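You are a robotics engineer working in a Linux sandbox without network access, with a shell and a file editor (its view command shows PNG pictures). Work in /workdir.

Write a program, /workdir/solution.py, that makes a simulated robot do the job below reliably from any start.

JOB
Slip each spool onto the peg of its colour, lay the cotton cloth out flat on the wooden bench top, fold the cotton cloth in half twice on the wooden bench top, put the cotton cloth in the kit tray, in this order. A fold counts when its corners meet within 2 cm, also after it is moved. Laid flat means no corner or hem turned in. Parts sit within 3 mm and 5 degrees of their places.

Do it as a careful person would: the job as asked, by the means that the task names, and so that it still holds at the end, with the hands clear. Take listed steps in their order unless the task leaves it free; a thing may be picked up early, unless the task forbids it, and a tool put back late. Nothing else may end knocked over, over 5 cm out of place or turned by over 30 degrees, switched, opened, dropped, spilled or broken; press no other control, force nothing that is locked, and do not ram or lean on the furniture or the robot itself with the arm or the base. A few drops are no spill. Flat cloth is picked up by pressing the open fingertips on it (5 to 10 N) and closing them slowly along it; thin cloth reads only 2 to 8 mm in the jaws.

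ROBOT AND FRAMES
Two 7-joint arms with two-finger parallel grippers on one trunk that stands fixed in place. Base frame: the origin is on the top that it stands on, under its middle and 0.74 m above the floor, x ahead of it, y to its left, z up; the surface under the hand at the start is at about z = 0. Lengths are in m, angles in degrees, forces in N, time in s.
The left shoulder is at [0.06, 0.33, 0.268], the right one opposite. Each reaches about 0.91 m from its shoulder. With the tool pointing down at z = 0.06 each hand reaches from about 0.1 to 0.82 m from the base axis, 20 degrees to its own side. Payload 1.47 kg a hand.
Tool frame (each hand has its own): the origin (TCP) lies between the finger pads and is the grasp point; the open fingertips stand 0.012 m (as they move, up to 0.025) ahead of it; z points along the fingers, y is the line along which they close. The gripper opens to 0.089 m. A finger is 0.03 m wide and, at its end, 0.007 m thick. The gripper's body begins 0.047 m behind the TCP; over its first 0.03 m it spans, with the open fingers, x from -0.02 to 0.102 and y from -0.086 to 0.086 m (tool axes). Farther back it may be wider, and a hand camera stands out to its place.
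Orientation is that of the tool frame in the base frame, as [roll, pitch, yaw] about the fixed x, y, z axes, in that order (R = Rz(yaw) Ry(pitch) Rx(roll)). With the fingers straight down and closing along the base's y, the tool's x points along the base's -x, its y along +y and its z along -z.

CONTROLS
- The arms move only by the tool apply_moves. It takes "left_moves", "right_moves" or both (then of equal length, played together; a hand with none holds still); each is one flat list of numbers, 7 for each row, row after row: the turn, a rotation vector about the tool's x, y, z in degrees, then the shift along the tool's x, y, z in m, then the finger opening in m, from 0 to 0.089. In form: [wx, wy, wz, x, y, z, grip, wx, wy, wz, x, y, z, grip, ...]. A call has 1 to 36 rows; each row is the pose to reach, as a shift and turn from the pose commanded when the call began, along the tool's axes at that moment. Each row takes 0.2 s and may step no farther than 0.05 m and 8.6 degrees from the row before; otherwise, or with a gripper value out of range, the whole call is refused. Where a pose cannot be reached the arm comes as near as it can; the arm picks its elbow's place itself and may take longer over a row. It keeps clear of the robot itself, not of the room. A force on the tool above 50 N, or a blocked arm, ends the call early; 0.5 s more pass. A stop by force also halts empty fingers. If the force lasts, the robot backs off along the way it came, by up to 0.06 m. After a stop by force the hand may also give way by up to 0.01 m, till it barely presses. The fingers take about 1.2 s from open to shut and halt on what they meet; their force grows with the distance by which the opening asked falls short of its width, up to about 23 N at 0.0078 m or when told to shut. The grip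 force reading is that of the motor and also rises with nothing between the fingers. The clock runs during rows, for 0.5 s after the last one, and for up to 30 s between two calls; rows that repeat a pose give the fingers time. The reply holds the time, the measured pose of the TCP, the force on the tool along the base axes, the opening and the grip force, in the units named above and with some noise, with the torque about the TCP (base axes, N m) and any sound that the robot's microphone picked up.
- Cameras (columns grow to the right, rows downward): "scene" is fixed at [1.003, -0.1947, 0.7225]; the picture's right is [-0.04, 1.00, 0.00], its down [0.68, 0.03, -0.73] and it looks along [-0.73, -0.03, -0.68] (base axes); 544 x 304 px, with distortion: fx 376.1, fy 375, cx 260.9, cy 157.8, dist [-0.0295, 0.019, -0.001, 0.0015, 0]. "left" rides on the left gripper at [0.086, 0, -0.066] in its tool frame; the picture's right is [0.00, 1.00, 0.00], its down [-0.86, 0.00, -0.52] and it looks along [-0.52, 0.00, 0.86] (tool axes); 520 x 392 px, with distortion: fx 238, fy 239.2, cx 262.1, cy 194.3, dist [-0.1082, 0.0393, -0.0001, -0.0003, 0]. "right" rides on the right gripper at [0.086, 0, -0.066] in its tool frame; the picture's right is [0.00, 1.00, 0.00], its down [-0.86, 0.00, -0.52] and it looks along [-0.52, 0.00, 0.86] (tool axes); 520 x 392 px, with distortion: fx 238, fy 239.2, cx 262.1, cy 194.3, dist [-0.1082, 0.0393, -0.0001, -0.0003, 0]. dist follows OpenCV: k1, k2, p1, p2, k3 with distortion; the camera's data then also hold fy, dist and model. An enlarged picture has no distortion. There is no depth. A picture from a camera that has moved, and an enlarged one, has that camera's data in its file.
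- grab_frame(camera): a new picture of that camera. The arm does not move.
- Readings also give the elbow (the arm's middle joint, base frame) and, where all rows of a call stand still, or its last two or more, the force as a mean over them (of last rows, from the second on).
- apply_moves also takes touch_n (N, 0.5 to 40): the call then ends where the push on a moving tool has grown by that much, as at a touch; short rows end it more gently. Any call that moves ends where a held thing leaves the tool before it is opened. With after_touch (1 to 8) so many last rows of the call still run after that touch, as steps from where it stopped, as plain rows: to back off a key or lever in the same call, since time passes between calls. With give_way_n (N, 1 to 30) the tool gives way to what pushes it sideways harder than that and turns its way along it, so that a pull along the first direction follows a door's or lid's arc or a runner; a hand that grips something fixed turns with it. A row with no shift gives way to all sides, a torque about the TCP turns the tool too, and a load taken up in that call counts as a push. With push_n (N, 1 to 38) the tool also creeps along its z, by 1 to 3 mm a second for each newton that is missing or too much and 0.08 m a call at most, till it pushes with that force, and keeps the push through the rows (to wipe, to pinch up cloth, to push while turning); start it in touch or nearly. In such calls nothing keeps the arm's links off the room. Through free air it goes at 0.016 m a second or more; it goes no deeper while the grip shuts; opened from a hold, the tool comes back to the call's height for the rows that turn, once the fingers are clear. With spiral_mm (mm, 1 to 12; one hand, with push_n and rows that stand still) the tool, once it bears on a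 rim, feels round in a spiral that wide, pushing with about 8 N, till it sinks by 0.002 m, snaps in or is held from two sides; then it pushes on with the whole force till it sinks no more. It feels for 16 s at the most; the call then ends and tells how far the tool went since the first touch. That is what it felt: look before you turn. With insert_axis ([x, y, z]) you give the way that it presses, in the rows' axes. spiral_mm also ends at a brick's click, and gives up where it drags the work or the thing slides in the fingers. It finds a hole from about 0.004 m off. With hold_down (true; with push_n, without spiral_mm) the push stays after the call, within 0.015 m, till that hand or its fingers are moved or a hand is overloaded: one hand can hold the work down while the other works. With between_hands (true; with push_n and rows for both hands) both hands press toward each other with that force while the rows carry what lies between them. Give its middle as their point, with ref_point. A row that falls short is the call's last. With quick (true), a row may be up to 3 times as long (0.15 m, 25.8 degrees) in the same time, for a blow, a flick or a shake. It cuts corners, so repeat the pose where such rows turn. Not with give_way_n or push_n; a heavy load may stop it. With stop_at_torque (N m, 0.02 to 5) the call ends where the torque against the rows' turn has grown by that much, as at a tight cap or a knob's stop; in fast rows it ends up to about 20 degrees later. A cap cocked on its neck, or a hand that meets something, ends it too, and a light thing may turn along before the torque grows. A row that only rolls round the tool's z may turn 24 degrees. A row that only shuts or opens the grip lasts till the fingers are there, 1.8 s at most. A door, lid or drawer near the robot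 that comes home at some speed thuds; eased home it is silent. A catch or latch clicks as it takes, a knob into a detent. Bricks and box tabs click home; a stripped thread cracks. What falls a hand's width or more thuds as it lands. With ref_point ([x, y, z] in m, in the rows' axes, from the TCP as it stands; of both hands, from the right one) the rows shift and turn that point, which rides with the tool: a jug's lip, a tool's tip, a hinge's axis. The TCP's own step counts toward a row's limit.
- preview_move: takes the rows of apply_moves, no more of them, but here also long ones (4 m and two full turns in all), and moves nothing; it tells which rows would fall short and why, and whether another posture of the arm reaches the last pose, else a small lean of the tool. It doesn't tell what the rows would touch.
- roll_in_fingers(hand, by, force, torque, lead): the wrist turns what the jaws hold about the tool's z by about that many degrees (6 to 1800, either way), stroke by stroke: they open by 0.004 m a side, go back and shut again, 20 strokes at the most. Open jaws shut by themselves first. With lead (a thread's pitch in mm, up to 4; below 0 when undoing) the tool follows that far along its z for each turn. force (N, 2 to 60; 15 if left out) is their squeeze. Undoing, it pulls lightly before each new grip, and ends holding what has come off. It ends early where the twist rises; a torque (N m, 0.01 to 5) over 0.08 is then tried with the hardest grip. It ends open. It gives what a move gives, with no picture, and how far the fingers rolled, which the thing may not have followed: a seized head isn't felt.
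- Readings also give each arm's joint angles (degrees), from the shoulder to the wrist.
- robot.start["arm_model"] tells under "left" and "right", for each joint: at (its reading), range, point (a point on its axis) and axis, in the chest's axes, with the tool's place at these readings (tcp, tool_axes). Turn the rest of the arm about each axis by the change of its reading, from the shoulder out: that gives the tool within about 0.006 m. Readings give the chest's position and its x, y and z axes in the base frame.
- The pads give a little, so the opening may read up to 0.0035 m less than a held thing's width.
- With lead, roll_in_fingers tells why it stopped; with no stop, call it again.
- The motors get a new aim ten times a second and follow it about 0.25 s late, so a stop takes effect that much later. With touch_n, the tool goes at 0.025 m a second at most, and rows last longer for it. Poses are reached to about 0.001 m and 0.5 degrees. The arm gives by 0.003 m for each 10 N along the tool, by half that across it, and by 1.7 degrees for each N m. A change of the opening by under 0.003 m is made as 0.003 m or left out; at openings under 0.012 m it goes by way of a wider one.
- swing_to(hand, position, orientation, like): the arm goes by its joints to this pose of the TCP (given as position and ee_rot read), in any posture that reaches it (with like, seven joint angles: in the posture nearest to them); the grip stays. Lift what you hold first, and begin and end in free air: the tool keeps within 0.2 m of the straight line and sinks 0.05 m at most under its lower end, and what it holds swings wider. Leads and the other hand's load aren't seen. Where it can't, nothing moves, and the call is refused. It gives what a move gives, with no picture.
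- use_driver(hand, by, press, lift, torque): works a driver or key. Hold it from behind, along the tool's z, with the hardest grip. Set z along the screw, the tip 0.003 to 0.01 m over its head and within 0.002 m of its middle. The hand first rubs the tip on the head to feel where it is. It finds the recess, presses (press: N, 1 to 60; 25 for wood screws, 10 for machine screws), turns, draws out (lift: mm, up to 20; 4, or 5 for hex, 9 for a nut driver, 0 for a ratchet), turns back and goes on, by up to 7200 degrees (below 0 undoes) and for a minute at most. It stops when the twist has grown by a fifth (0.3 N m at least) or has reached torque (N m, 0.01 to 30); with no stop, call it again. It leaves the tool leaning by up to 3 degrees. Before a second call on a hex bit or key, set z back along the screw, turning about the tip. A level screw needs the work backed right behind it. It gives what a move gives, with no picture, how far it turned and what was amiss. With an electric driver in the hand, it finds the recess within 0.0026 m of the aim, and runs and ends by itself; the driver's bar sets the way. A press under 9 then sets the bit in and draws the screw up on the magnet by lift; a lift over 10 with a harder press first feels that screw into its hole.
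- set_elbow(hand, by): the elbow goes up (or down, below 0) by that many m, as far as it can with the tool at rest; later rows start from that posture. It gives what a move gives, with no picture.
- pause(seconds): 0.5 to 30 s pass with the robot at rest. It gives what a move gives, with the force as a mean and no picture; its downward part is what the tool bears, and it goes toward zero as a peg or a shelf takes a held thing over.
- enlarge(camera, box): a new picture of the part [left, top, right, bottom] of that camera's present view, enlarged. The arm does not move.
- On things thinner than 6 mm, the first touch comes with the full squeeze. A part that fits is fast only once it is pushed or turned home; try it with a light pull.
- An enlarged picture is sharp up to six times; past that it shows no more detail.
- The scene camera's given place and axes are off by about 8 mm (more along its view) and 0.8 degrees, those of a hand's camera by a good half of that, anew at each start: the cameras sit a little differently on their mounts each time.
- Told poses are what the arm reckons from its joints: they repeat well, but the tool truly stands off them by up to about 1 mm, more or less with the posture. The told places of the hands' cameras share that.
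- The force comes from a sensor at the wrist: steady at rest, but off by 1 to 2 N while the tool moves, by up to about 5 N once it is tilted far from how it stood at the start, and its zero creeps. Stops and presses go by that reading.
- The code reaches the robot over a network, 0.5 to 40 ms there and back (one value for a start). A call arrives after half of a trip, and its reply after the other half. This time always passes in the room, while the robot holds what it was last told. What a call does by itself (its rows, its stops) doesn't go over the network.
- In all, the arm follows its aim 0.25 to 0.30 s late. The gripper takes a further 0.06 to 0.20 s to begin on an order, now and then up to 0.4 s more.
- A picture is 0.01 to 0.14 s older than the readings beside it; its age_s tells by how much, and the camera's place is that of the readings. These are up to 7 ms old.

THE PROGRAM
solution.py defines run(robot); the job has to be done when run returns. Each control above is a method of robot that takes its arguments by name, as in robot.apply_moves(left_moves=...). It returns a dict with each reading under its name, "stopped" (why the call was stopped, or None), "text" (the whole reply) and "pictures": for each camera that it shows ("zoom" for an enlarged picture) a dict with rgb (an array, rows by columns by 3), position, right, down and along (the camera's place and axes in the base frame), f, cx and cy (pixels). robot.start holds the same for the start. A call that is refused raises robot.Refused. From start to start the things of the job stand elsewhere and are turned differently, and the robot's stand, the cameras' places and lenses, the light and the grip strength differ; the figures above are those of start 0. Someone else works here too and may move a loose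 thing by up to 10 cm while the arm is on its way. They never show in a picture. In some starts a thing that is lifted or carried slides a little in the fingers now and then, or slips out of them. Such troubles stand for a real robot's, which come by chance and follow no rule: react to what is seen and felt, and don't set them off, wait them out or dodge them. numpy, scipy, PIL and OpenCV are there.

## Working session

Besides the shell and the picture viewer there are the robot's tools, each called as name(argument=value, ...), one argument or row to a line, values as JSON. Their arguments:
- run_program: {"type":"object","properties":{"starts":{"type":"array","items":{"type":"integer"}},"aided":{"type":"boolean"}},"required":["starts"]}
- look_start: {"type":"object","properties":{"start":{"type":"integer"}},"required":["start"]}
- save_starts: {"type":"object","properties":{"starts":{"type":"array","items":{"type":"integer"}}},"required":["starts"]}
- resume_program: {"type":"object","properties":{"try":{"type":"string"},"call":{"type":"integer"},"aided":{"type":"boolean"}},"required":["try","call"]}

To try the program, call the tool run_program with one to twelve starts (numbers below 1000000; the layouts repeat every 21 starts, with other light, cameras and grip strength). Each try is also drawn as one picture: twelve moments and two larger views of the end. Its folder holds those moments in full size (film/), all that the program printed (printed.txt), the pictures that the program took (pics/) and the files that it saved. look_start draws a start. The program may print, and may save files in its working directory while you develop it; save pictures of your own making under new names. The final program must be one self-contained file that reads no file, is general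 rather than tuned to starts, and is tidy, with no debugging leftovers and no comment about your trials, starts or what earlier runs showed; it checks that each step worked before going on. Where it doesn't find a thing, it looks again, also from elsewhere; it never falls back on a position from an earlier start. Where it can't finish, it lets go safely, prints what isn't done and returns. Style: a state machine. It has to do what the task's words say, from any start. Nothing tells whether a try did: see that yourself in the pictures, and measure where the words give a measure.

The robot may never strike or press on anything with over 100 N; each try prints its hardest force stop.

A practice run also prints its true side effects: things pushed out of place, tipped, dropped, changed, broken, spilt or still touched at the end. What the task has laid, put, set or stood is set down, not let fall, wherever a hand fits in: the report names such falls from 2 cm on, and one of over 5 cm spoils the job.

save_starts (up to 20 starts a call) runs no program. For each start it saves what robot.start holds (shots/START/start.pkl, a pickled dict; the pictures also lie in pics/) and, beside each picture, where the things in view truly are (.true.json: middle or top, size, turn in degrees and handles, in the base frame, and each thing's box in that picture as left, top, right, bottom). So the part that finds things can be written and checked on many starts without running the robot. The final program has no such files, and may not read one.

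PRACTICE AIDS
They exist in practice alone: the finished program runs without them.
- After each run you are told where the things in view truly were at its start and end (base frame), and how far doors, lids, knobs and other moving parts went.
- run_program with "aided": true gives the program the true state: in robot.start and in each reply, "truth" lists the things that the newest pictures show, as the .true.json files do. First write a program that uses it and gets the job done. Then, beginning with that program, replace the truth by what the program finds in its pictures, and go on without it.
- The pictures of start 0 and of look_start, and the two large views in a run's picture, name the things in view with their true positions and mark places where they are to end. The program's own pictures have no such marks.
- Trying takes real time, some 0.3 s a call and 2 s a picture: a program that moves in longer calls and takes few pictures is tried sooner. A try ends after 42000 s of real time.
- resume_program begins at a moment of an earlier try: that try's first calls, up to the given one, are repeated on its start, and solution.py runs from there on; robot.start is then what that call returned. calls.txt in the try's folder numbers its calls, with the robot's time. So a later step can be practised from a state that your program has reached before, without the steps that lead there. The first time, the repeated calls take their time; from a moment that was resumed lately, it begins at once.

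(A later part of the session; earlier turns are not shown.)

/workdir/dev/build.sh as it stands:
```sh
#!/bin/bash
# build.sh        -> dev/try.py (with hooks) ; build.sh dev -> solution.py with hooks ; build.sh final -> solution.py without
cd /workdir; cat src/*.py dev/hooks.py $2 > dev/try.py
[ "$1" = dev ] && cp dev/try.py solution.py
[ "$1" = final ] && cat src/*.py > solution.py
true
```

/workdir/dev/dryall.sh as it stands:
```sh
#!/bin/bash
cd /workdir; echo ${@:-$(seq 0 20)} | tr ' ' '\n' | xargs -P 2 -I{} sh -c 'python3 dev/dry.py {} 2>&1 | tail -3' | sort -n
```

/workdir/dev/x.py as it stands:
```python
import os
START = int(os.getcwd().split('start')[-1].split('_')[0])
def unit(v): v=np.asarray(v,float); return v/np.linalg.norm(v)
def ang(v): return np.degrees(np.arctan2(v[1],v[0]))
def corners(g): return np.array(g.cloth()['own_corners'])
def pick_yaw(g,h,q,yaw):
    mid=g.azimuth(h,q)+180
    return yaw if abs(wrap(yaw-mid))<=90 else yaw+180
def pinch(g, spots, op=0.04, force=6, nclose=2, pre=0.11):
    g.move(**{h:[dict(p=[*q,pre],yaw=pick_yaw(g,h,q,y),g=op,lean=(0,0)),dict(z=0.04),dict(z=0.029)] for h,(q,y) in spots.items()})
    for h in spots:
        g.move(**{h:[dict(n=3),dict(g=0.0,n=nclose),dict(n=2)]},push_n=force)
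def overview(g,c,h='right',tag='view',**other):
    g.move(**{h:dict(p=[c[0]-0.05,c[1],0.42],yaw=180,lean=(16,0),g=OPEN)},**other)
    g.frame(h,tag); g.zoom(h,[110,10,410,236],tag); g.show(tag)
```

```bash
cd /workdir && cat src/a_arms.py src/b_sight.py
```

```text
"""Spools onto their pegs; cloth laid flat, folded twice and put in the kit tray."""
import collections
import contextlib
import copy
import itertools

import cv2
import numpy as np
from scipy import ndimage, optimize, spatial
from scipy.spatial.transform import Rotation

HANDS = ('left', 'right')
SIDE = {'left': 1, 'right': -1}
OTHER = {'left': 'right', 'right': 'left'}
OPEN = 0.089
DOWN = np.diag([-1.0, 1.0, -1.0])


# ---------------------------------------------------------------- small geometry

def unit(v):
    v = np.asarray(v, float)
    return v / max(np.linalg.norm(v), 1e-12)


def perp(v):
    return np.array([-v[1], v[0]])


def bearing(v):
    return float(np.degrees(np.arctan2(v[1], v[0])))


def towards(angle):
    return np.array([np.cos(np.radians(angle)), np.sin(np.radians(angle))])


def wrap(angle):
    return (angle + 180.0) % 360.0 - 180.0


def dist(a, b):
    return float(np.linalg.norm(np.asarray(a) - np.asarray(b)))


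def turn_between(a, b):
    return float(np.degrees(np.arccos(np.clip((np.trace(a.T @ b) - 1) / 2, -1, 1))))


def tool_axes(yaw, lean_x=0.0, lean_y=0.0):
    """Fingers down, the hand camera looking towards `yaw`; then the fingers lean towards x and y."""
    lean, turn = Rotation.from_rotvec([[lean_y, -lean_x, 0], [0, 0, yaw]], degrees=True).as_matrix()
    return lean @ turn @ DOWN


def finger_reach(grip):
    """How far the fingertips stand ahead of the TCP at this opening."""
    return 0.0245 - 0.0125 * np.clip((grip - 0.035) / 0.054, 0, 1) ** 1.6


def fingertips(pose):
    """From the TCP to the middle between the fingertips, at the height of their lowest edge."""
    rot = tool_axes(*pose[3:6])
    return finger_reach(pose[6]) * rot[:, 2] - [0, 0, 0.012 * abs(rot[2, 0]) + (pose[6] / 2 + 0.006) * abs(rot[2, 1])]


def at_height(way, z, **more):
    return dict(way, tip=[*way['tip'][:2], z], **more)


class Trouble(Exception):
    """A step did not go as planned; the state machine looks again and decides anew."""


# ---------------------------------------------------------------- the arms

class Arm:
    """Kinematics of one arm, and its shape as a set of balls."""
    LINKS = [.065, .065, .07, .055, .055, .055, .065, .06, .05, .05, .05, .055, .05, .06, .056, .056]
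    BODY = np.array([[0, 0, -.19, .048], [0, .04, -.165, .028], [0, .018, -.135, .04], [0, -.018, -.135, .04], [0, .022, -.09, .034],
                     [0, -.022, -.09, .034], [-.028, 0, -.11, .034], [.093, 0, -.073, .025], [.06, 0, -.1, .022]])
    FINGERS = np.array([[i * x, j * y, z, r] for i in (1, -1) for j in (1, -1)
                        for x, y, z, r in ((.009, .003, -.006, .009), (.008, .008, -.02, .012), (.004, .014, -.038, .016), (.001, .02, -.06, .022))])
    RADII = np.r_[LINKS, BODY[:, 3], FINGERS[:, 3]]
    HAND, PALM = slice(16, None), slice(16, 25)
    LENGTH = 0.247
    WRIST_BEND = -8, 124

    def __init__(self, hand, model, chest):
        self.hand = hand
        self.at = np.array(model['at'])
        self.low, self.high = np.array(model['range']).T
        self.axis = np.array([unit(a) for a in model['axis']])
        self.point = np.array(model['point']) + chest
        self.tcp = np.array(model['tcp']) + chest
        self.tool = Rotation.from_matrix(np.array(model['tool_axes']).T).as_matrix()
        self.base = self.point[0, :2]

    def forward(self, q):
        turns = Rotation.from_rotvec(self.axis * (q - self.at)[:, None], degrees=True).as_matrix()
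        rot, shift, points, axes = np.eye(3), np.zeros(3), [], []
        for turn, axis, point in zip(turns, self.axis, self.point):
            points.append(rot @ point + shift)
            axes.append(rot @ axis)
            shift = shift + rot @ (point - turn @ point)
            rot = rot @ turn
        return np.array(points), np.array(axes), rot @ self.tcp + shift, rot @ self.tool

    def inverse(self, q, position, rot, steps=12, free=1.0):
        """The joints that reach the pose with the least motion from q, or None. `free` is zero for joints that are to stay."""
        q = np.array(q, float)
        for _ in range(steps):
            points, axes, here, now = self.forward(q)
            error = np.r_[position - here, 0.3 * Rotation.from_matrix(rot @ now.T).as_rotvec()]
            if np.linalg.norm(error) < 5e-4:
                return q
            jac = np.vstack([np.cross(axes, position - points).T, 0.3 * axes.T]) * free
            step = np.degrees(jac.T @ np.linalg.solve(jac @ jac.T + 1e-5 * np.eye(6), error))
            q += step * min(1.0, 20 / np.abs(step).max())
        return None

    def excess(self, q, margin=True):
        """How far each joint is outside its range; with a margin, outside the range in which it moves easily."""
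        low, high = self.low + 4 * margin, self.high - 4 * margin
        if margin:
            low[5], high[5] = self.WRIST_BEND
        return np.maximum(low - q, q - high)

    def balls(self, q, grip):
        points, axes, tcp, rot = self.forward(q)
        shoulder, upper, elbow, wrist = points[0], points[2], points[3], points[4]
        bend = wrist + axes[4] * ((elbow - wrist) @ axes[4])
        top = tcp + rot[:, 2] * ((wrist - tcp) @ rot[:, 2])
        links = [shoulder * [1, 1, 0.2], shoulder * [1, 1, 0.6], shoulder,
                 0.67 * shoulder + 0.33 * upper, 0.33 * shoulder + 0.67 * upper, upper, elbow, bend,
                 0.75 * bend + 0.25 * wrist, 0.5 * (bend + wrist), 0.25 * bend + 0.75 * wrist, wrist, top,
                 elbow + 0.09 * SIDE[self.hand] * axes[3], shoulder + 0.042 * axes[1], shoulder - 0.042 * axes[1]]
        fingers = self.FINGERS[:, :3] + np.sign(self.FINGERS[:, :3]) * [0, grip / 2, 0] + [0, 0, finger_reach(grip)]
        hand = np.vstack([self.BODY[:, :3] * [1, SIDE[self.hand], 1], fingers])
        return np.vstack([links, tcp + hand @ rot.T])

    def azimuth(self, position):
        return bearing(position[:2] - self.base)

    def ease(self, pose, recline):
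        """Leans the tool so that the arm is not stretched out, nor its upper part reclined by more than this."""
        pose = pose.copy()
        for _ in range(30):
            along = tool_axes(*pose[3:6])[:, 2]
            top = pose[:3] - self.LENGTH * along - self.point[0]
            out = unit(top[:2])
            wrist = np.array([np.linalg.norm(top[:2]), top[2]]) - 0.076 * unit([-along[2], along[:2] @ out])
            span = np.linalg.norm(wrist)
            opening = np.arccos(np.clip((span ** 2 - 0.0347) / (0.5954 * span), -1, 1))
            back = np.degrees(np.arctan2(wrist[1], wrist[0]) + opening) - 79.8
            if span > 0.632:
                pose[4:6] += 2 * out
            elif back > recline or span < 0.146:
                pose[4:6] -= 2 * out
            else:
                break
        return pose


class Rig:
    """Moves the two arms through waypoints, after playing each path through on the arm model.

    A pose is [x, y, z, yaw, lean_x, lean_y, opening]. A waypoint is a dict of what changes:
    p (place), tip (place of the fingertips), z, by (shift), yaw, lean, grip; rows and step slow it down; ease lets the tool lean.
    """
    REAR_LIMIT = -0.175
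    RACK_FRONT = 0.08
    ELBOW_SWAY = 0.14
    SWING_HEIGHT = 0.16
    POLE = np.array([[0.0, 0.0, z, r] for z, r in [(.04, .06), (.1, .06)] + [(z, .03) for z in np.arange(.15, .9, .04)]])

    def __init__(self, robot):
        self.robot = robot
        self.now = robot.start
        chest = np.array(self.now['chest position'])
        self.arm = {h: Arm(h, self.now['arm_model'][h], chest) for h in HANDS}
        self.grip = {h: min(self.width(h), OPEN) for h in HANDS}
        self.front, self.right_edge = 0.75, -0.47
        self.things = self.POLE
        self.barred = []

    def call(self, control, **arguments):
        try:
            reply = getattr(self.robot, control)(**arguments)
        except self.robot.Refused as refusal:
            raise Trouble(f'{control} was refused: {refusal}')
        if 'left_position' in reply:
            self.now = reply
        return reply

    def position(self, hand):
        return np.array(self.now[hand + '_position'], float)

    def axes(self, hand):
        return Rotation.from_euler('xyz', self.now[hand + '_ee_rot'], degrees=True).as_matrix()

    def joints(self, hand):
        return np.array(self.now[hand + '_joint angles'], float)

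    def width(self, hand):
        return self.now[hand + '_width']

    def empty(self, hand):
        """Whether the fingers are shut on nothing."""
        return self.grip[hand] < 0.004 and self.width(hand) < 0.001

    def pose(self, hand):
        rot = self.axes(hand)
        lean = unit(rot[:2, 2]) * np.degrees(np.arccos(np.clip(-rot[2, 2], -1, 1)))
        upright = DOWN @ tool_axes(0, *lean).T @ rot @ DOWN
        return np.array([*self.position(hand), bearing(upright[:, 0]), *lean, self.grip[hand]])

    def state(self):
        return {h: (self.pose(h), self.joints(h)) for h in HANDS}

    def _next_pose(self, hand, pose, way, recline):
        arm, goal = self.arm[hand], pose.copy()
        aim = np.add(way.get('p', way.get('tip', goal[:3])), way.get('by', 0.0))
        aim[2] = way.get('z', aim[2])
        goal[4:6] = way.get('lean', goal[4:6])
        goal[6] = way.get('grip', goal[6])
        goal[3] += wrap(way.get('yaw', goal[3]) - goal[3])
        for _ in range(2 if way.get('ease') else 0):
            goal[:3] = aim - ('tip' in way) * fingertips(goal)
            goal = arm.ease(goal, recline)
        goal[:3] = aim - ('tip' in way) * fingertips(goal)
        return goal

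    def pose_at(self, hand, way, recline=29):
        """The pose at a waypoint, whatever the pose before it."""
        return self._next_pose(hand, np.r_[self.pose(hand)[:4], 0, 0, self.grip[hand]], way, recline)

    def gap(self, balls):
        """How far the arms are from each other, from the bench and what stands on it, from the wall and rack behind, and from swaying out."""
        radii = Arm.RADII
        apart = spatial.distance.cdist(balls['left'], balls['right']) - radii[:, None] - radii - 0.012
        apart[Arm.HAND, Arm.HAND] += 0.012
        gaps = [apart.min()]
        beside = np.maximum(balls['right'][:, :2] - [self.RACK_FRONT, self.right_edge - 0.015], 0)
        gaps.append((np.linalg.norm(beside, axis=1) - radii).min())
        for own in balls.values():
            gaps.append((own[:, 0] - radii).min() - self.REAR_LIMIT)
            gaps.append((np.linalg.norm(np.maximum(own[Arm.PALM, ::2] - [self.front, 0], 0), axis=1) - radii[Arm.PALM]).min())
            gaps.append(self.ELBOW_SWAY - abs((own[5, :2] - own[2, :2]) @ perp(unit(own[11, :2] - own[2, :2]))))
            gaps.append((spatial.distance.cdist(own, self.things[:, :3]) - radii[:, None] - self.things[:, 3]).min())
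            gaps.append((np.linalg.norm(own[Arm.HAND, None] - own[:3], axis=2) - radii[Arm.HAND, None] - radii[:3]).min() + 0.015)
        return min(gaps)

    @contextlib.contextmanager
    def minding(self, balls):
        """For a while, paths keep clear of these balls too."""
        before, self.things = self.things, np.vstack([self.things, balls])
        try:
            yield
        finally:
            self.things = before

    def plan(self, ways, state=None, margin=True):
        """Rows for the hands and the state after them, or None if the path cannot be followed safely.

        Paths are chosen with a margin, so that small errors in the state do not bar them later.
        """
        ways = {h: [w] if isinstance(w, dict) else w for h, w in ways.items()}
        eased = any(way.get('ease') for own in ways.values() for way in own)
        for recline in (29, 21, 12) if eased else (29,):
            planned = self._play(ways, dict(state or self.state()), recline, margin)
            if planned:
                return planned
        return None

    def _play(self, ways, state, recline, margin, step=0.047, turn=7.7):
        balls = {h: self.arm[h].balls(state[h][1], state[h][0][6]) for h in HANDS}
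        least = min(0.0, self.gap(balls) - 0.004) - (0 if margin else 0.008)
        slack = {h: np.maximum(self.arm[h].excess(state[h][1], margin) + 2, 0) for h in ways}
        rows = {h: [] for h in ways}
        for index in range(max(map(len, ways.values()))):
            legs, count = {}, 1
            for hand, own in ways.items():
                way = own[index] if index < len(own) else {}
                pose = state[hand][0]
                change = self._next_pose(hand, pose, way, recline) - pose
                swept = 10 * turn_between(*(tool_axes(*(pose + t * change)[3:6]) for t in (0.45, 0.55)))
                count = max(count, way.get('rows', 1), int(np.ceil(swept / turn)),
                            int(np.ceil(np.linalg.norm(change[:3]) / way.get('step', step))))
                legs[hand] = pose, change
            for k in range(1, count + 1):
                for hand, (pose, change) in legs.items():
                    row = pose + change * k / count
                    rows[hand].append(row)
                    if k % 2 == 0 or k == count:
                        q = self.arm[hand].inverse(state[hand][1], row[:3], tool_axes(*row[3:6]))
                        if q is None or np.any(self.arm[hand].excess(q, margin) > slack[hand]):
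                            return None
                        state[hand] = row, q
                        balls[hand] = self.arm[hand].balls(q, row[6])
                if (k % 2 == 0 or k == count) and self.gap(balls) < least:
                    return None
        return rows, state

    def can(self, *stages, state=None):
        """The state after these stages of waypoints, or None."""
        state = state or self.state()
        for ways in stages:
            planned = self.plan(ways, state)
            if planned is None:
                return None
            state = planned[1]
        return state

    def move(self, ways, **options):
        """Follows the waypoints, going on if a thing reported lost is still held. Returns why the motion was stopped, or None."""
        planned = self.plan(ways) or self.plan(ways, margin=False)
        if planned is None:
            raise Trouble('no safe path')
        rows, alarms = {hand: np.array(own) for hand, own in planned[0].items()}, 0
        while any(map(len, rows.values())):
            stopped, done = self._send({hand: own[:36] for hand, own in rows.items()}, options), 36
            if stopped:
                alarms += 1
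                if 'left the tool' not in stopped or alarms > 3 or any(map(self.empty, rows)):
                    return stopped
                done = sum(np.linalg.norm(own[:36, :3] - self.position(hand), axis=1) for hand, own in rows.items()).argmin()
            rows = {hand: own[done:] for hand, own in rows.items()}
        return None

    def _send(self, rows, options):
        moves = {}
        for hand, own in rows.items():
            rot, here, flat = self.axes(hand), self.position(hand), []
< truncated lines 335-397 >
...."""
        orientation = Rotation.from_matrix(tool_axes(*pose[3:6])).as_euler('xyz', degrees=True)
        try:
            reply = self.call('swing_to', hand=hand, position=pose[:3].tolist(), orientation=orientation.tolist(), like=q.tolist())
        except Trouble:
            self.barred.append((hand, q))
            return False
        if reply['stopped']:
            raise Trouble(reply['stopped'])
        return True

    def _lifts(self, hands, z):
        """Stages that take those of the hands up that are lower than z, and the state after them."""
        stages, state = [], self.state()
        for hand in hands:
            if state[hand][0][2] < z - 0.01:
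                outward = 0.04 * towards(self.arm[hand].azimuth(state[hand][0]))
                for more in ({}, dict(lean=(0, 0)), dict(by=[*-outward, 0]), dict(by=[*outward, 0])):
                    stage = {hand: dict(z=z, ease=True, **more)}
                    after = self.can(stage, state=state)
                    if after:
                        stages, state = stages + [stage], after
                        break
        return stages, state

    def rise(self, hands, z):
        """Lifts low hands. One that is stopped on its way up draws back towards its own side."""
        for stage in self._lifts(hands, z)[0]:
            stopped = self.move(stage)
            if stopped:
                self.move({hand: dict(by=[0, 0.07 * SIDE[hand], 0.01]) for hand in stage})
                raise Trouble(stopped)

    def reach(self, ways, *stages):
        """Takes empty hands through free air to these waypoints, elbows up, if the stages can follow. Returns whether it did."""
        goal = self.stance(ways)
        if not goal or not self.can(*stages, state=goal):
            return False
        final = {h: dict(p=goal[h][0][:3], yaw=goal[h][0][3], lean=goal[h][0][4:6], grip=goal[h][0][6]) for h in ways}
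        after = self.can(final)
        if not (after and all(np.abs(after[h][1] - goal[h][1]).max() < 14 for h in ways) and self.can(*stages, state=after)):
            route = self._route(final, stages)
            if route is None:
                return False
            self.rise(final, self.SWING_HEIGHT)
            if not all(self.swing(*swing) for swing in route):
                return self.reach(ways, *stages)
        final = {h: way for h, way in final.items() if dist(self.position(h), way['p']) > 0.003 or abs(self.grip[h] - way['grip']) > 0.002
                 or turn_between(self.axes(h), tool_axes(way['yaw'], *way['lean'])) > 2}
        if final:
            self.go(final)
        return True

    def _route(self, final, stages):
        """Swings that end near these waypoints, if need be by way of a roomy pose in front of the arm, or None."""
        state = self._lifts(final, self.SWING_HEIGHT)[1]
        roomy = {h: np.array([0.52, 0.33 * SIDE[h], 0.28, 180, 0, 0, self.grip[h]]) for h in final}
        for back in (0.0, 0.06, -0.06):
            near = self.stance({h: dict(way, by=[*(-back * towards(self.arm[h].azimuth(way['p']))), 0], z=max(way['p'][2], self.SWING_HEIGHT),
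                                        ease=way['p'][2] < self.SWING_HEIGHT) for h, way in final.items()})
            if not near or not self.can(final, *stages, state=near):
                continue
            moving = [h for h in final if np.abs(state[h][1] - near[h][1]).max() > 3]
            moving.sort(key=lambda h: -dist(near[h][0][:2], self.arm[OTHER[h]].base))
            for count, order in itertools.product(range(len(moving) + 1), itertools.permutations(moving)):
                for detour in itertools.permutations(moving, count):
                    route = [(h, roomy[h], self.posture(h, roomy[h])) for h in detour] + [(h, *near[h]) for h in order]
                    if self._swung(route, state):
                        return route
        return None


# ---------------------------------------------------------------- pictures

class View:
    """A picture with the place of its camera. Its colours are scaled so that the bench's wood is (1, 1, 1).

    `fix` is the mounting error of the camera: a shift and a rotation vector in the frame of the tool.
    """

    def __init__(self, picture, tool, wood, fix=np.zeros(6)):
        self.picture, self.tool, self.wood = picture, tool, wood
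        self.rgb = ((picture['rgb'] + 4.0) / wood).astype(np.float32)
        turn = tool @ Rotation.from_rotvec(fix[3:]).as_matrix() @ tool.T
        self.position = np.array(picture['position']) + tool @ fix[:3]
        self.axes = turn @ np.array([picture['right'], picture['down'], picture['along']], float).T
        self.matrix = np.array([[picture['f'], 0, picture['cx']], [0, picture.get('fy', picture['f']), picture['cy']], [0, 0, 1.0]])
        self.lens = np.array(picture.get('dist', np.zeros(5)), float)

    def placed(self, position, axes):
        other = copy.copy(self)
        other.position, other.axes = position, axes
        return other

    def refixed(self, fix):
        plain = np.array([self.picture[k] for k in ('right', 'down', 'along')], float).T
        return self.placed(self.picture['position'] + self.tool @ fix[:3],
                           self.tool @ Rotation.from_rotvec(fix[3:]).as_matrix() @ self.tool.T @ plain)

    def project(self, points):
        seen = (np.asarray(points, float) - self.position) @ self.axes
        flat = seen[..., :2] / np.maximum(seen[..., 2:], 1e-3)
        x, y = np.moveaxis(np.clip(flat, -2, 2), -1, 0)
        k1, k2, p1, p2, k3 = self.lens
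        r2 = x * x + y * y
        gain = 1 + r2 * (k1 + r2 * (k2 + r2 * k3))
        bent = np.stack([x * gain + 2 * p1 * x * y + p2 * (r2 + 2 * x * x), y * gain + p1 * (r2 + 2 * y * y) + 2 * p2 * x * y], -1)
        return bent * self.matrix.diagonal()[:2] + self.matrix[:2, 2]

    def ground(self, pixels):
        flat = cv2.undistortPoints(np.asarray(pixels, float).reshape(-1, 1, 2), self.matrix, self.lens)[:, 0]
        rays = np.c_[flat, np.ones(len(flat))] @ self.axes.T
        return self.position[:2] - rays[:, :2] * self.position[2] / np.minimum(rays[:, 2:], -1e-3)

    def middle(self):
        return self.ground([self.matrix[0, 2], 0.7 * self.matrix[1, 2]])[0]

    def sample(self, places, z):
        """The colours at these places (rows by columns by 2) and heights, and which of them are in the picture."""
        pixels = self.project(np.dstack([places, np.broadcast_to(z, places.shape[:2])])).astype(np.float32)
        inside = np.all((pixels > 2) & (pixels < np.array(self.rgb.shape[1::-1]) - 3), axis=-1)
        rgb = cv2.remap(self.rgb, pixels[..., 0], pixels[..., 1], cv2.INTER_CUBIC)
        return np.where(inside[..., None], np.maximum(rgb, 0.02), np.float32(1)), inside


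class Chart:
    """A raster over the bench: columns run along `heading`, rows along the direction 90 degrees to its left."""

    def __init__(self, centre, half, step, heading=0.0):
        self.centre, self.step = np.array(centre[:2], float), step
        self.axes = np.array([towards(heading), towards(heading + 90)])
        self.middle = np.round(np.broadcast_to(half, 2) / step)
        columns, rows = np.meshgrid(*(np.arange(2 * m + 1) for m in self.middle))
        self.points = self.place(np.stack([columns, rows], -1))

    def place(self, pixels):
        return self.centre + (np.asarray(pixels) - self.middle) * self.step @ self.axes

    def pixel(self, points):
        return (np.asarray(points) - self.centre) @ self.axes.T / self.step + self.middle

    def read(self, image, points):
        return ndimage.map_coordinates(image.astype(np.float32), np.moveaxis(self.pixel(points), -1, 0)[::-1], order=1)

    def ring_mean(self, image, inner, outer):
        span = np.arange(-int(outer / self.step), int(outer / self.step) + 1) * self.step
        radius = np.hypot(span, span[:, None])
        ring = (radius >= inner) & (radius <= outer)
        return cv2.filter2D(image.astype(np.float32), -1, ring / ring.sum())

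    def peaks(self, score, least, apart):
        best = (score > least) & (score == ndimage.maximum_filter(score, 2 * int(apart / self.step) + 1))
        found = []
        for point in self.points[best][np.argsort(-score[best])]:
            if all(dist(point, other) > apart for other in found):
                found.append(point)
        return found


def blur(image, sigma):
    return cv2.GaussianBlur(image.astype(np.float32), (0, 0), sigma)


def disc(radius):
    return cv2.getStructuringElement(cv2.MORPH_ELLIPSE, (2 * int(radius) + 1,) * 2)


def tint(rgb):
    return np.log(rgb[..., ::2] / rgb[..., 1:2])


def off_tint(rgb, wanted):
    return np.linalg.norm(tint(rgb) - wanted, axis=-1)


def is_wood(rgb):
    return (off_tint(rgb, (0, 0)) < 0.17) & (rgb[..., 1] > 0.4)


def wood_colour(rgb):
    """The colour of the wood in a raw picture, or None if there is too little of it."""
    red, green, blue = np.moveaxis(blur(rgb, 1.5), -1, 0)
    wood = (red > 1.12 * blue) & (red > 1.02 * green) & (red < 1.5 * green) & (blue > 0.5 * red) & (red > 70) & (red < 250)
    return np.median(rgb[wood], axis=0) + 4.0 if wood.mean() > 0.2 else None


def wood_grain(chart, view):
    """The fine pattern of the wood as seen on the bench's plane, and where there is wood."""
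    rgb, inside = view.sample(chart.points, 0.0)
    wood = cv2.erode((inside & is_wood(blur(rgb, 1))).astype(np.uint8), disc(2)).astype(np.float32)
    light = np.log(rgb[..., 1:].mean(-1))
    grain = (blur(light, 0.8) - blur(light * wood, 4) / (blur(wood, 4) + 1e-6)) * wood
    return np.clip(grain, -0.04, 0.04), wood > 0


def match_grain(chart, first, second, reach, size=14):
    """Patches of wood seen in both pictures: their places in each, and how firmly the grain pins them down."""
    (a, in_a), (b, in_b) = first, second
    both = cv2.blur((in_a & in_b).astype(np.float32), (2 * size + 1,) * 2)
    edge, found = size + reach, []
    for row, column in itertools.product(*(range(edge, length - edge, size) for length in a.shape)):
        if both[row, column] < 0.9:
            continue
        patch = a[row - size:row + size + 1, column - size:column + size + 1]
        score = cv2.matchTemplate(b[row - edge:row + edge + 1, column - edge:column + edge + 1], patch, cv2.TM_CCOEFF_NORMED)
        i, j = np.unravel_index(score.argmax(), score.shape)
        if score[i, j] < 0.55 or not (0 < i < 2 * reach and 0 < j < 2 * reach):
            continue
        s = score[i - 1:i + 2, j - 1:j + 2].astype(float)
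        cross = (s[2, 2] + s[0, 0] - s[2, 0] - s[0, 2]) / 4
        peak = -np.array([[s[1, 0] + s[1, 2] - 2 * s[1, 1], cross], [cross, s[0, 1] + s[2, 1] - 2 * s[1, 1]]])
        if np.linalg.eigvalsh(peak)[0] > 0.005:
            shift = np.linalg.solve(peak, [(s[1, 2] - s[1, 0]) / 2, (s[2, 1] - s[0, 1]) / 2]) + [j - reach, i - reach]
            found.append(([*chart.place([column, row]), 0], [*chart.place([column, row] + shift), 0],
                          np.linalg.cholesky(peak / (1.05 - s[1, 1])) / chart.step))
    return found


def calibrate(views, chart, bare):
    """The mounting error that makes the bare wood look the same in all views of a hand camera, or None."""
    fix = np.zeros(6)
    for reach in (12, 6, 3):
        now = [view.refixed(fix) for view in views]
        grains = [(grain, wood & bare) for grain, wood in (wood_grain(chart, view) for view in now)]
        pairs = []
        for i, j in itertools.combinations(range(len(views)), 2):
            found = match_grain(chart, grains[i], grains[j], reach)
            if found:
                here, there, firm = map(np.array, zip(*found))
                pairs.append((i, j, now[i].project(here), now[j].project(there), firm))
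        if not pairs:
            return None

        def misfit(guess):
            seen = [view.refixed(guess) for view in views]
            apart = [np.einsum('ni,nij->nj', seen[i].ground(a) - seen[j].ground(b), firm).ravel() for i, j, a, b, firm in pairs]
            return np.concatenate(apart + [guess / 0.04])

        for scale in (0.2 * reach, 0.05 * reach):
            fix = optimize.least_squares(misfit, fix, loss='cauchy', f_scale=scale, x_scale=0.01, ftol=1e-5).x
    agreeing = np.sum(np.abs(misfit(fix)).reshape(-1, 2).max(1) < 0.4)
    return fix if len(views) >= 3 and agreeing > 60 and np.abs(fix).max() < 0.04 else None


def bench_edges(views, chart):
    """The front and the right edge of the bench: beyond them, the wood of the floor shifts from view to view."""
    alike, power = 0.0, 0.0
    for (a, in_a), (b, in_b) in itertools.combinations([wood_grain(chart, view) for view in views], 2):
        alike, power = alike + a * b, power + (a * a + b * b) / 2 * (in_a & in_b)
    vote = np.where(power > 0, blur(alike, 2) / (blur(power, 2) + 1e-9) - 0.4, -0.02)
    front, right = vote.shape[1] - 1, 0
    for _ in range(2):
        front = np.cumsum(vote[right:].sum(0)).argmax()
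        right = len(vote) - 1 - np.cumsum(vote[::-1, :front].sum(1)).argmax()
    return chart.place([front, right]) + [-0.011, 0.015]


class Eyes:
    """The two hand cameras and the fixed one."""
    WOOD = np.array([205.0, 171.0, 140.0])

    def __init__(self, rig):
        self.rig = rig
        self.fix = {hand: np.zeros(6) for hand in HANDS}
        self.wood, self.mount = {}, {}

    def _view(self, hand, picture):
        wood = wood_colour(picture['rgb'])
        if wood is not None:
            self.wood[hand] = wood
        return View(picture, self.rig.axes(hand), self.wood.get(hand, self.WOOD), self.fix[hand])

    def scene(self):
        picture = self.rig.call('grab_frame', camera='scene')['pictures']['scene']
        wood = wood_colour(picture['rgb'])
        return View(picture, np.eye(3), self.WOOD if wood is None else wood)

    def wide(self, hand):
        view = self._view(hand, self.rig.call('grab_frame', camera=hand)['pictures'][hand])
        plain = view.refixed(np.zeros(6))
        self.mount[hand] = plain.placed(view.tool.T @ (plain.position - self.rig.position(hand)), view.tool.T @ plain.axes)
        return view

    def close(self, hand, centre, half, heights=(0.0,)):
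        """An enlarged picture of what lies within `half` of this place."""
        mount, tool = self.mount[hand], self.rig.axes(hand)
        camera = mount.placed(self.rig.position(hand) + tool @ mount.position, tool @ mount.axes)
        pixels = camera.project([[*(centre[:2] + half * towards(a)), z] for a in range(0, 360, 30) for z in heights])
        frame = np.array(mount.rgb.shape[1::-1])
        size = frame * np.clip((np.ptp(pixels, axis=0) / frame).max(), 0.17, 1.0)
        corner = np.clip((pixels.min(0) + pixels.max(0) - size) / 2, 0, frame - size)
        if size[0] > 0.85 * frame[0]:
            return self.wide(hand)
        box = [int(v) for v in (*corner, *(corner + size))]
        return self._view(hand, self.rig.call('enlarge', camera=hand, box=box)['pictures']['zoom'])
```

```bash
cd /workdir && echo "MAX_REAL = 3600" > /tmp/x.py; dev/build.sh x; (timeout 570 dev/dryall.sh $(seq 0 20) 63 85 101 > /tmp/dry044.txt 2>&1; cat /tmp/dry044.txt)
```

```text
0 VMME.Sd.S.h.m.1!.1!.1!.S.h.m.1!.1!.1!.S.h.m.1!.1!. sim 416.1 cpu 40 Not done: cloth folded twice, cloth in the tray TROUBLE there is no way to make the first fold ['fold_once:2000', 'g:2141', 'first:1789'] IKl[590,-377,34][48,-15,0,125,0,65,0]
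1 VMME.S.h.m.1.b.2.r.b.T.F sim 322.6 cpu 18 The job is done.
2 VMME.S.h.m.1.b.2.r.b.T.F sim 317.8 cpu 20 The job is done.
3 VMME.Sd.S.h.m.1.b.2.r.b.T.F sim 341.3 cpu 20 The job is done.
4 VMME.S.h.m.1.b.2.r.b.T.F sim 322.8 cpu 19 The job is done.
5 VMME.Sd.S.h.m.1.b.2.r.b.T.F sim 355.5 cpu 21 The job is done.
6 VMME.Sd.S.h.m.1.b.2.r.b.T.F sim 354.3 cpu 23 The job is done.
7 VMME.S.h.m.1.b.2.r.b.T.F sim 332.7 cpu 19 The job is done.
8 VMME.S.h.m.1.b.2.r.b.T.F sim 310.2 cpu 19 The job is done.
9 VMME.S.h.m.1.b.2.r.b.T.F sim 324.7 cpu 18 The job is done.
10 VMME.S.h.m.1.b.2.r.b.T.F sim 325.5 cpu 18 The job is done.
11 VMME.Sd.S.h.m.1.b.2.r.b.T.F sim 351.2 cpu 21 The job is done.
12 VMME.S.h.m.1.b.2.r.b.T.F sim 326.5 cpu 20 The job is done.
13 VMME.S.h.m.1.b.2.r.b.T.F sim 323.1 cpu 22 The job is done.
14 VMME.S.h.m.1.b.2.r.b.T.F sim 317.4 cpu 19 The job is done.
15 VMME.S.h.m.1.b.2.r.b.T.F sim 332.6 cpu 24 The job is done.
16 VMME.S.h.m.1.b.2.r.b.T.F sim 316.8 cpu 20 The job is done.
17 VMME.S.h.m.1.b.2.r.b.T.F sim 345.3 cpu 19 The job is done.
18 VMME.S.h.m.1.b.2.r.b.T.F sim 324.2 cpu 21 The job is done.
19 VMME.S.h.m.1.b.2.r.b.T.F sim 322.3 cpu 19 The job is done.
20 VMME.S.h.m.1.b.2.r.b.T.F sim 316.6 cpu 19 The job is done.
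63 VMME.Sd.S.h.m.1!.1!.1!.S.h.m.1!.1!.1!.S.h.m.1!.1!. sim 433.8 cpu 39 Not done: cloth folded twice, cloth in the tray TROUBLE there is no way to make the first fold ['fold_once:2000', 'g:2141', 'first:1789'] IKl[590,-377,34][48,-15,0,125,0,65,0]
85 VMME.S.h.m.1.b.2.r.b.T.F sim 334.9 cpu 19 The job is done.
101 VMME.S.h.m.1.b.2.r.b.T.F sim 344.6 cpu 18 The job is done.
```

```bash
cd /workdir && cat src/g_cloth.py
```

```text
# ---------------------------------------------------------------- laying the cloth flat

Grip = collections.namedtuple('Grip', 'cost way state')
Spot = collections.namedtuple('Spot', 'place outward deeper jaws')
Spot.__doc__ = """Where to pinch, the heading from there out over the hem, the shift for a second try, and the opening of the fingers."""


def middle_of(pair):
    return (pair['left'] + pair['right']) / 2


def abreast(middle, heading, span, z, yaws, **more):
    """Waypoints for both hands, `span` apart along `heading` (from right to left); yaws count from that heading."""
    return {h: dict(p=[*(middle + SIDE[h] * towards(heading) * span / 2), z], yaw=heading + yaws[h], **more) for h in HANDS}


def in_turn(*steps):
    return {hand: [step[hand] for step in steps] for hand in steps[0]}


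def both(*ways):
    return {hand: list(ways) for hand in HANDS}


class Fingers:
    """Pinching cloth up from the bench, sliding it along under pressed fingertips, and letting go of it."""
    JAWS = 0.05
    ONE_LAYER = 0.0014
    GLIDE = 0.028

    def __init__(self, rig, place):
        self.rig, self.place = rig, place

    def grips(self, hand, spot, closing, jaws=JAWS, skews=(0,)):
        """The ways to stand the open fingers on this spot, closing along this heading, each with its cost and the arm's state."""
        found, azimuth = [], self.rig.arm[hand].azimuth(spot)
        for side, skew, lean in itertools.product((90, -90), skews, (0, 12, -12, 24, -24)):
            yaw = closing + side + skew
            way = dict(tip=[*(spot + 0.008 * np.sign(lean) * towards(yaw)), 0.008], yaw=yaw, lean=lean * towards(yaw), grip=jaws)
            pose = self.rig.pose_at(hand, way)
            q = self.rig.posture(hand, pose)
            if q is not None:
                found.append(Grip(abs(lean) / 12 + abs(skew) / 12 + abs(wrap(yaw - azimuth - 180)) / 200, way, (pose, q)))
        return found

    def stances(self, grips):
        """The safe ways to use one of these grips for each hand at once, the cheapest for each set of yaws."""
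        rig, found = self.rig, set()
        for picks in sorted(itertools.product(*grips.values()), key=lambda picks: sum(grip.cost for grip in picks)):
            ways = {hand: grip.way for hand, grip in zip(grips, picks)}
            yaws = tuple(way['yaw'] for way in ways.values())
            if yaws not in found and rig.gap_in({hand: grip.state for hand, grip in zip(grips, picks)}) > -0.003:
                state = rig.stance(self.hover(ways))
                if state and rig.can(self.descent(ways), state=state):
                    found.add(yaws)
                    yield ways

    @staticmethod
    def hover(ways):
        return {hand: at_height(way, 0.075, ease=True) for hand, way in ways.items()}

    @staticmethod
    def descent(ways):
        return {hand: [at_height(way, way['tip'][2] + 0.014), way] for hand, way in ways.items()}

    def pinch(self, ways, deeper):
        """From above these waypoints, pinches the cloth up. A hand that stays empty tries again, shifted by `deeper`."""
        rig = self.rig
        for _ in range(3):
            rig.go(self.descent(ways))
            rig.move({h: [dict(rows=5), dict(grip=0.0)] for h in ways}, push_n=7)
            if any(rig.width(h) > 0.018 for h in ways):
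                rig.move({h: [dict(rows=2, grip=rig.width(h) * (rig.width(h) > 0.018)), dict(grip=0.0)] for h in ways}, push_n=7)
            rig.move({h: dict(by=[0, 0, 0.014], grip=0.0, rows=2) for h in ways})
            ways = {h: dict(way, tip=np.add(way['tip'], [*deeper[h], 0]), grip=way['grip'] + 0.006)
                    for h, way in ways.items() if rig.width(h) < self.ONE_LAYER}
            if not ways:
                return
            rig.move({h: [dict(grip=way['grip']), at_height(way, 0.03)] for h, way in ways.items()})
        raise Trouble('the fingers did not get hold of the cloth')

    def carry(self, ways):
        self.rig.go(ways)
        if any(map(self.rig.empty, ways)):
            raise Trouble('the cloth slipped out of the fingers')

    def slide(self, ways, paths, glides=None):
        """Presses the fingertips on the cloth at these waypoints and takes it along the paths. Returns whether they could.

        Glides are made first, just above the cloth.
        """
        rig, hover = self.rig, self.hover(ways)
        descent = {hand: own + (glides[hand] if glides else []) for hand, own in self.descent(ways).items()}
        paths = {hand: [dict(rows=5), *path, dict(rows=2)] for hand, path in paths.items()}
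        off = {hand: [dict(by=[0, 0, 0.02]), dict(z=0.11, ease=True)] for hand in ways}
        stages = descent, paths, off
        if not (rig.reach(hover, *stages) if len(ways) == 2 else self.place.alone(*hover.popitem(), *stages)):
            return False
        rig.go(descent)
        rig.go(paths, push_n=5)
        rig.go(off)
        return True

    def stroke(self, corners, centre, pull=0.0):
        """Strokes a corner for each of these hands outwards, presses it down and pulls it this far. Returns whether they could."""
        out = {h: unit(corner - centre) for h, corner in corners.items()}
        grips = {h: self.grips(h, corners[h] + (pull - 0.01) * out[h], bearing(out[h]) + 90, 0.0) for h in out}
        glides, paths = ({h: [dict(by=[*(length * out[h]), 0], step=step)] for h in out} for length, step in ((self.GLIDE, 0.01), (pull, 0.003)))
        alone = ({h: grip.way} for h in out for grip in sorted(grips[h], key=lambda grip: grip.cost))
        return any(self.slide({h: dict(way, by=[*(-(self.GLIDE + pull) * out[h]), 0]) for h, way in ways.items()}, paths, glides)
                   for ways in (self.stances(grips) if len(out) == 2 else alone))

    def let_go(self, home):
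        """Lowers whatever cloth is still held onto the bench, opens the fingers and lifts the hands off."""
        rig = self.rig
        shut = [hand for hand in HANDS if rig.grip[hand] < 0.004]

        def attempt(*choices, **options):
            for ways in choices:
                with contextlib.suppress(Trouble):
                    return rig.move({hand: ways for hand in shut}, **options)

        if shut:
            middle = np.mean([rig.position(hand) for hand in shut], axis=0)
            if middle[2] > 0.12:
                attempt(*([dict(by=[*(share * (home - middle[:2])), 0], ease=True), dict(z=0.08, ease=True)] for share in (1, 0.5, 0)))
            attempt(dict(z=0.036, step=0.005, ease=True), touch_n=5)
            rig.open(shut, 0.02)
            for hand in shut:
                with contextlib.suppress(Trouble):
                    rig.move({hand: dict(by=-0.04 * rig.axes(hand)[:, 2])})
        rig.rise(HANDS, 0.12)


class Spreading:
    """Hangs the cloth from the corners of a hem and draws it onto the bench till that hem is past the front edge.

    Let go there, the hem falls open by its own weight; then the cloth is slid back onto the bench.
    """
    TAUT = 0.327
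    BEYOND = 0.023
    DEPTH = SIZE + 0.014
    THIN = 0.04

    def __init__(self, rig, place, fingers):
        self.rig, self.place, self.fingers = rig, place, fingers
        self.laid = self.drawn = False
        self.area, self.stale = 0.0, 0
        self.dice = np.random.default_rng(0)

    def lanes(self):
        return self.place.lanes(self.DEPTH, SIZE / 2)

    def home(self):
        return np.array([self.rig.front - self.DEPTH / 2, self.lanes()[0]])

    def expect_layers(self):
        """After a fold that failed, the corners of the outline are several layers thick, so a fresh grip comes first."""
        self.area, self.stale = SIZE ** 2, 4

    @staticmethod
    def spot(corner, first):
        """The spot for the first or the second corner of a hem."""
        bisector, turn = bearing(corner.inward + corner.onward), 45 if first else -45
        inset = 0.014 if corner.clean > 0.4 else 0.022
        return Spot(corner.place + inset * towards(bisector - turn) + (Fingers.JAWS / 2 + 0.005) * towards(bisector + turn),
                    bisector + turn + 180, 0.005 * towards(bisector), Fingers.JAWS)

    def top_layer(self, cloth):
        """Two spots some way apart within the outline, for light pinches that take only what lies on top."""
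        inner = cloth.inner(0.022)
        axis = np.linalg.eigh(np.cov(cloth.outline.T))[1][:, 1]
        for turn in (0, 40, -40) if len(inner) else ():
            along, aside = towards(bearing(axis) + turn), self.dice.uniform(-0.06, 0.06)
            places = [inner[np.linalg.norm(inner - cloth.centre - aside * perp(along) - k * along, axis=1).argmin()] for k in (-0.115, 0.115)]
            yield [Spot(place, bearing(along) - 90, 0.004 * unit(cloth.centre - place), self.THIN) for place in places]

    def choices(self, cloth):
        """Pairs of spots to hang the cloth from, as (worth, first, second), the best first.

        A nearly flat cloth is taken by its worst corners. The longer it has not opened up, the more a fresh grip is worth.
        """
        def sideways(a, b):
            forward, sideward = perp(unit(a.place - b.place))
            return 0.3 * self.laid * (abs(sideward) - max(forward, 0))

        nearly = cloth.area > (0.85 if self.stale else 0.96) * SIZE ** 2
        hems = nearly and cloth.flawed_hems() or cloth.hems()
        pairs = [(worth + sideways(a, b), self.spot(a, True), self.spot(b, False)) for worth, a, b in hems]
        if self.stale and not nearly:
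            pairs += [(1 + 0.6 * self.stale, *spots) for spots in self.top_layer(cloth)]
        return sorted((pair for pair in pairs if max(spot.place[0] for spot in pair[1:]) < self.rig.front - 0.005), key=lambda pair: -pair[0])

    def spread(self, cloth, skip):
        """Lays the cloth by the likeliest pair of spots; if both hands cannot get at it, draws one corner nearer."""
        self.stale = 0 if cloth.area > self.area + 0.01 else self.stale + 1
        self.area = cloth.area
        pairs = self.choices(cloth)
        for worth, a, b in pairs[skip:7]:
            if self.drawn or self.laid or skip or worth > pairs[0][0] - 0.25:
                if dist(a.place, b.place) > 0.15 and any(self.lay_by(*share) for share in self.shares(a, b)):
                    self.stale = -1 if a.jaws == self.THIN else self.stale
                    return
        home, pulls = self.home(), []
        for _, a, b in sorted(cloth.hems(), key=lambda hem: -hem[0])[:1]:
            ends = self.shares(a, b)[0][1]
            for hand in sorted(HANDS, key=lambda h: -self.awkward(h, ends[h].place)):
                pulls.append((ends[hand], ends[hand] is a, home + [-0.02, 0.14 * SIDE[hand]]))
        pulls += [(corner, True, home) for corner in sorted(cloth.corners(), key=lambda corner: -corner.clean)]
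        pulls.sort(key=lambda pull: unit(pull[2] - pull[0].place) @ unit(pull[0].place - cloth.centre) < -0.1)
        if not any(self.draw(*pull) for pull in pulls if pull[0].place[0] < self.rig.front):
            raise Trouble('no corner of the cloth is in reach')

    def awkward(self, hand, place):
        return self.place.strain(hand, place, 0.26, 0.6) + self.place.strain(OTHER[hand], place, 0.28, np.inf)

    @staticmethod
    def shares(a, b):
        """The ways to share out the ends of a hem between the hands, each with the heading that the hem then faces."""
        leftwards = unit(b.place - a.place)[1]
        ways = [(leftwards + 0.35, 0, dict(left=b, right=a)), (-leftwards - 0.35, 180, dict(left=a, right=b))]
        return [way[1:] for way in sorted(ways, key=lambda way: -way[0]) if way[0] > -0.95]

    def hoist(self, ways, middle, span, yaws):
        """From these pinches up into the hang, turning the line between the hands on the way."""
        tips = {h: np.array(ways[h]['tip'][:2]) for h in HANDS}
        heading = 90 + wrap(bearing(tips['left'] - tips['right']) - 90)
        first, last = np.array([*middle_of(tips), heading, dist(*tips.values())]), np.array([*middle, 90, span])
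        steps = [{h: dict(z=0.1, grip=0.0, ease=True) for h in HANDS}]
        for share in np.linspace(0, 1, 3 + int(abs(heading - 90) / 40))[1:]:
            x, y, turned, apart = first + share * (last - first)
            own = {h: yaws[h] - (1 - share) * wrap(yaws[h] + heading - ways[h]['yaw']) for h in HANDS}
            steps.append(abreast(np.array([x, y]), turned, apart, 0.1 + 0.275 * share ** 0.6, own, lean=(0, 0), ease=True))
        return in_turn(*steps)

    def lay_by(self, facing, spots):
        """Lays the cloth by these two spots. Returns whether the hands could get at them.

        Only a cloth that hangs wide and long is let go past the edge: a bunched one could pull itself off the bench.
        """
        rig, fingers = self.rig, self.fingers
        span = np.clip(dist(spots['left'].place, spots['right'].place) - 0.008, 0.155, 0.29)
        grips = {h: fingers.grips(h, spot.place, spot.outward, spot.jaws, (0, 25, -25)) for h, spot in spots.items()}
        stretch = {'left': dict(by=[0, 0.345 - span, 0], ease=True)}
        off = both(dict(grip=0.03, rows=3), dict(by=[0.012, 0, 0.035], step=0.015), dict(z=0.11, ease=True))
        for ways, lane in ((ways, lane) for ways in itertools.islice(fingers.stances(grips), 14) for lane in self.lanes()[:7:3]):
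            yaws = {h: ways[h]['yaw'] + facing - spots[h].outward - 90 for h in HANDS}
            hang = self.hoist(ways, [rig.front - 0.27, lane + (span - self.TAUT) / 2], span, yaws)
            stages = fingers.descent(ways), hang, stretch, self.lay_path(lane, yaws, self.TAUT, self.BEYOND), off
            if rig.reach(fingers.hover(ways), *stages):
                break
        else:
            return False
        fingers.pinch(ways, {h: spot.deeper for h, spot in spots.items()})
        fingers.carry(hang)
        for force in (1.2, 2.5):
            if span < 0.3:
                rig.move({'left': dict(by=[0, 0.345 - span, 0], ease=True)}, touch_n=force)
                span = dist(rig.position('left'), rig.position('right'))
        ample = span * self.depth(span, yaws) > 0.65 * SIZE ** 2 or span > 0.32 and self.area > 0.55 * SIZE ** 2
        ends = (self.BEYOND, -0.07) if ample else (-0.07, -0.12)
        paths = [self.lay_path(lane, yaws, span - 0.003, beyond, lean) for beyond in ends for lean in (22, 10)]
        fingers.carry(next((path for path in paths if rig.can(path, off)), paths[0]))
        rig.move(off)
        self.place.cloth_at, self.laid, self.drawn = np.array([rig.front - 0.15, lane]), True, False
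        return True

    def depth(self, span, yaws):
        """How far down the held cloth hangs. If the fixed camera sees it edge on, it is first turned towards that camera."""
        def turned(angle):
            centre = middle[:2] + [span / 2 * abs(towards(angle)[1]), 0]
            return abreast(centre, 90 + angle, span - 0.004, 0.375, yaws, lean=(0, 0), step=0.02, ease=True)

        rig, view = self.rig, self.place.eyes.scene()
        middle = middle_of({h: rig.position(h) for h in HANDS})
        aside = bearing(view.position - middle)
        for angle in np.copysign((40, 30, 20), aside) if 60 < abs(aside) < 125 else ():
            if rig.can(turned(angle), turned(0)):
                self.fingers.carry(in_turn(turned(angle), dict.fromkeys(HANDS, dict(rows=8))))
                view = self.place.eyes.scene()
                break
        return hanging_depth(view, *(rig.position(h) + fingertips(rig.pose(h)) for h in HANDS))

    def lay_path(self, lane, yaws, span, beyond, lean=22):
        """From the hang down onto the bench, till the fingertips are this far beyond its front edge."""
        def at(x, z, lean, **more):
            return abreast(np.array([x, lane]), 90, span, z, yaws, lean=(lean, 0), ease=True, **more)

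        end = self.rig.front + beyond - 0.009
        start = max(end - 0.345, 0.285)
        return in_turn(at(start, 0.365, 0, step=0.025), at(start, 0.365, 0, rows=6), at(start + 0.02, 0.335, 0, step=0.02),
                       at(start + 0.07, 0.305, 0, step=0.025), at(end - 0.03, 0.075, lean, step=0.035), at(end, 0.032, lean, step=0.015))

    def draw(self, corner, first, target):
        """Draws a corner towards the target with one hand."""
        rig, fingers = self.rig, self.fingers
        inward = unit(corner.inward + corner.onward)
        spots = [self.spot(corner, first)[:2], self.spot(corner, not first)[:2], (corner.place + 0.03 * inward, bearing(inward) + 90)]
        t = unit(target - corner.place)
        end = corner.place + t * np.clip(0.6 * dist(target, corner.place), 0.1, 0.28)
        turn = np.clip(wrap(bearing(t) - bearing(-inward)), -50, 50)
        options = [(grip.cost + 0.5 * rank, hand, grip.way) for rank, spot in enumerate(spots) for hand in HANDS for grip in fingers.grips(hand, *spot)]
        for (_, hand, way), share in itertools.product(sorted(options, key=lambda option: option[0]), (1, 0)):
            yaw = way['yaw'] + share * turn
            path = {hand: [dict(z=0.07, grip=0.0, step=0.02, ease=True),
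                           dict(p=[*(end - 0.04 * t), 0.07], yaw=yaw, lean=(0, 0), step=0.025, ease=True),
                           dict(p=[*end, 0.031], step=0.02, ease=True)]}
            if self.place.alone(hand, fingers.hover({hand: way})[hand], fingers.descent({hand: way}), path):
                fingers.pinch({hand: way}, {hand: 0.005 * inward})
                rig.go(path)
                rig.move({hand: [dict(grip=0.025, rows=2), dict(z=0.11, ease=True)]})
                self.place.cloth_at, self.laid, self.drawn = (self.place.cloth_at + end) / 2, False, True
                return True
        return False

    def hauls(self, cloth):
        """How far each of the rear corners has to go back for the whole cloth to fit on the bench."""
        ahead = np.array([cloth.outline[np.argmax(cloth.outline @ [-1, SIDE[h]]), 0] for h in HANDS]) - self.rig.front + self.DEPTH
        return dict(zip(HANDS, ahead if np.ptp(ahead) < 0.04 else [ahead.mean()] * 2))

    def haul(self, cloth):
        """Slides a cloth that hangs over the front edge back onto the bench, by its rear corners."""
        rig, shifts = self.rig, self.hauls(cloth)
        extra = max(0.015 - min(shifts.values()), 0)
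        for inset, turn in itertools.product((0.025, 0.045), (0, 60, -60)):
            inner, ways, paths = cloth.inner(inset), {}, {}
            for h in HANDS if len(inner) else ():
                spot, by = inner[np.argmax(inner @ [-1, SIDE[h]])], [-shifts[h] - extra, 0.002 * SIDE[h]]
                yaw = rig.arm[h].azimuth(spot) + 180 + SIDE[h] * turn
                leans = [rig.arm[h].ease(np.array([*place, 0.03, yaw, 0, 0, 0]), 21)[4:6] for place in (spot, spot + by)]
                ways[h] = dict(tip=[*spot, 0.008], yaw=yaw, lean=max(leans, key=np.linalg.norm), grip=0.012)
                paths[h] = [dict(by=[*by, 0], step=0.008)]
            if ways and any(self.fingers.slide({h: ways[h] for h in hands}, {h: paths[h] for h in hands})
                            for hands in [HANDS] + [[h] for h in HANDS] * (inset > 0.03 and turn < 0)):
                self.place.cloth_at = self.place.cloth_at - [sum(shifts.values()) / 4, 0]
                return
        raise Trouble('the rear of the cloth is out of reach')

    def smooth(self, corners):
        """Strokes the curl out of the corners, two at a time. Those of the shorter diagonal are drawn apart, to square the cloth."""
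        long, short = sorted((corners[::2], corners[1::2]), key=lambda ends: -dist(*ends))
        for ends, pull in ((long, 0.0), (short, min(0.7 * (dist(*long) - dist(*short)) + 0.002, 0.012))):
            ends = sorted(ends, key=lambda corner: -corner[1])
            if not self.fingers.stroke(dict(zip(HANDS, ends)), corners.mean(0), pull):
                for corner in ends:
                    any(self.fingers.stroke({hand: corner}, corners.mean(0)) for hand in HANDS[::-1])
```

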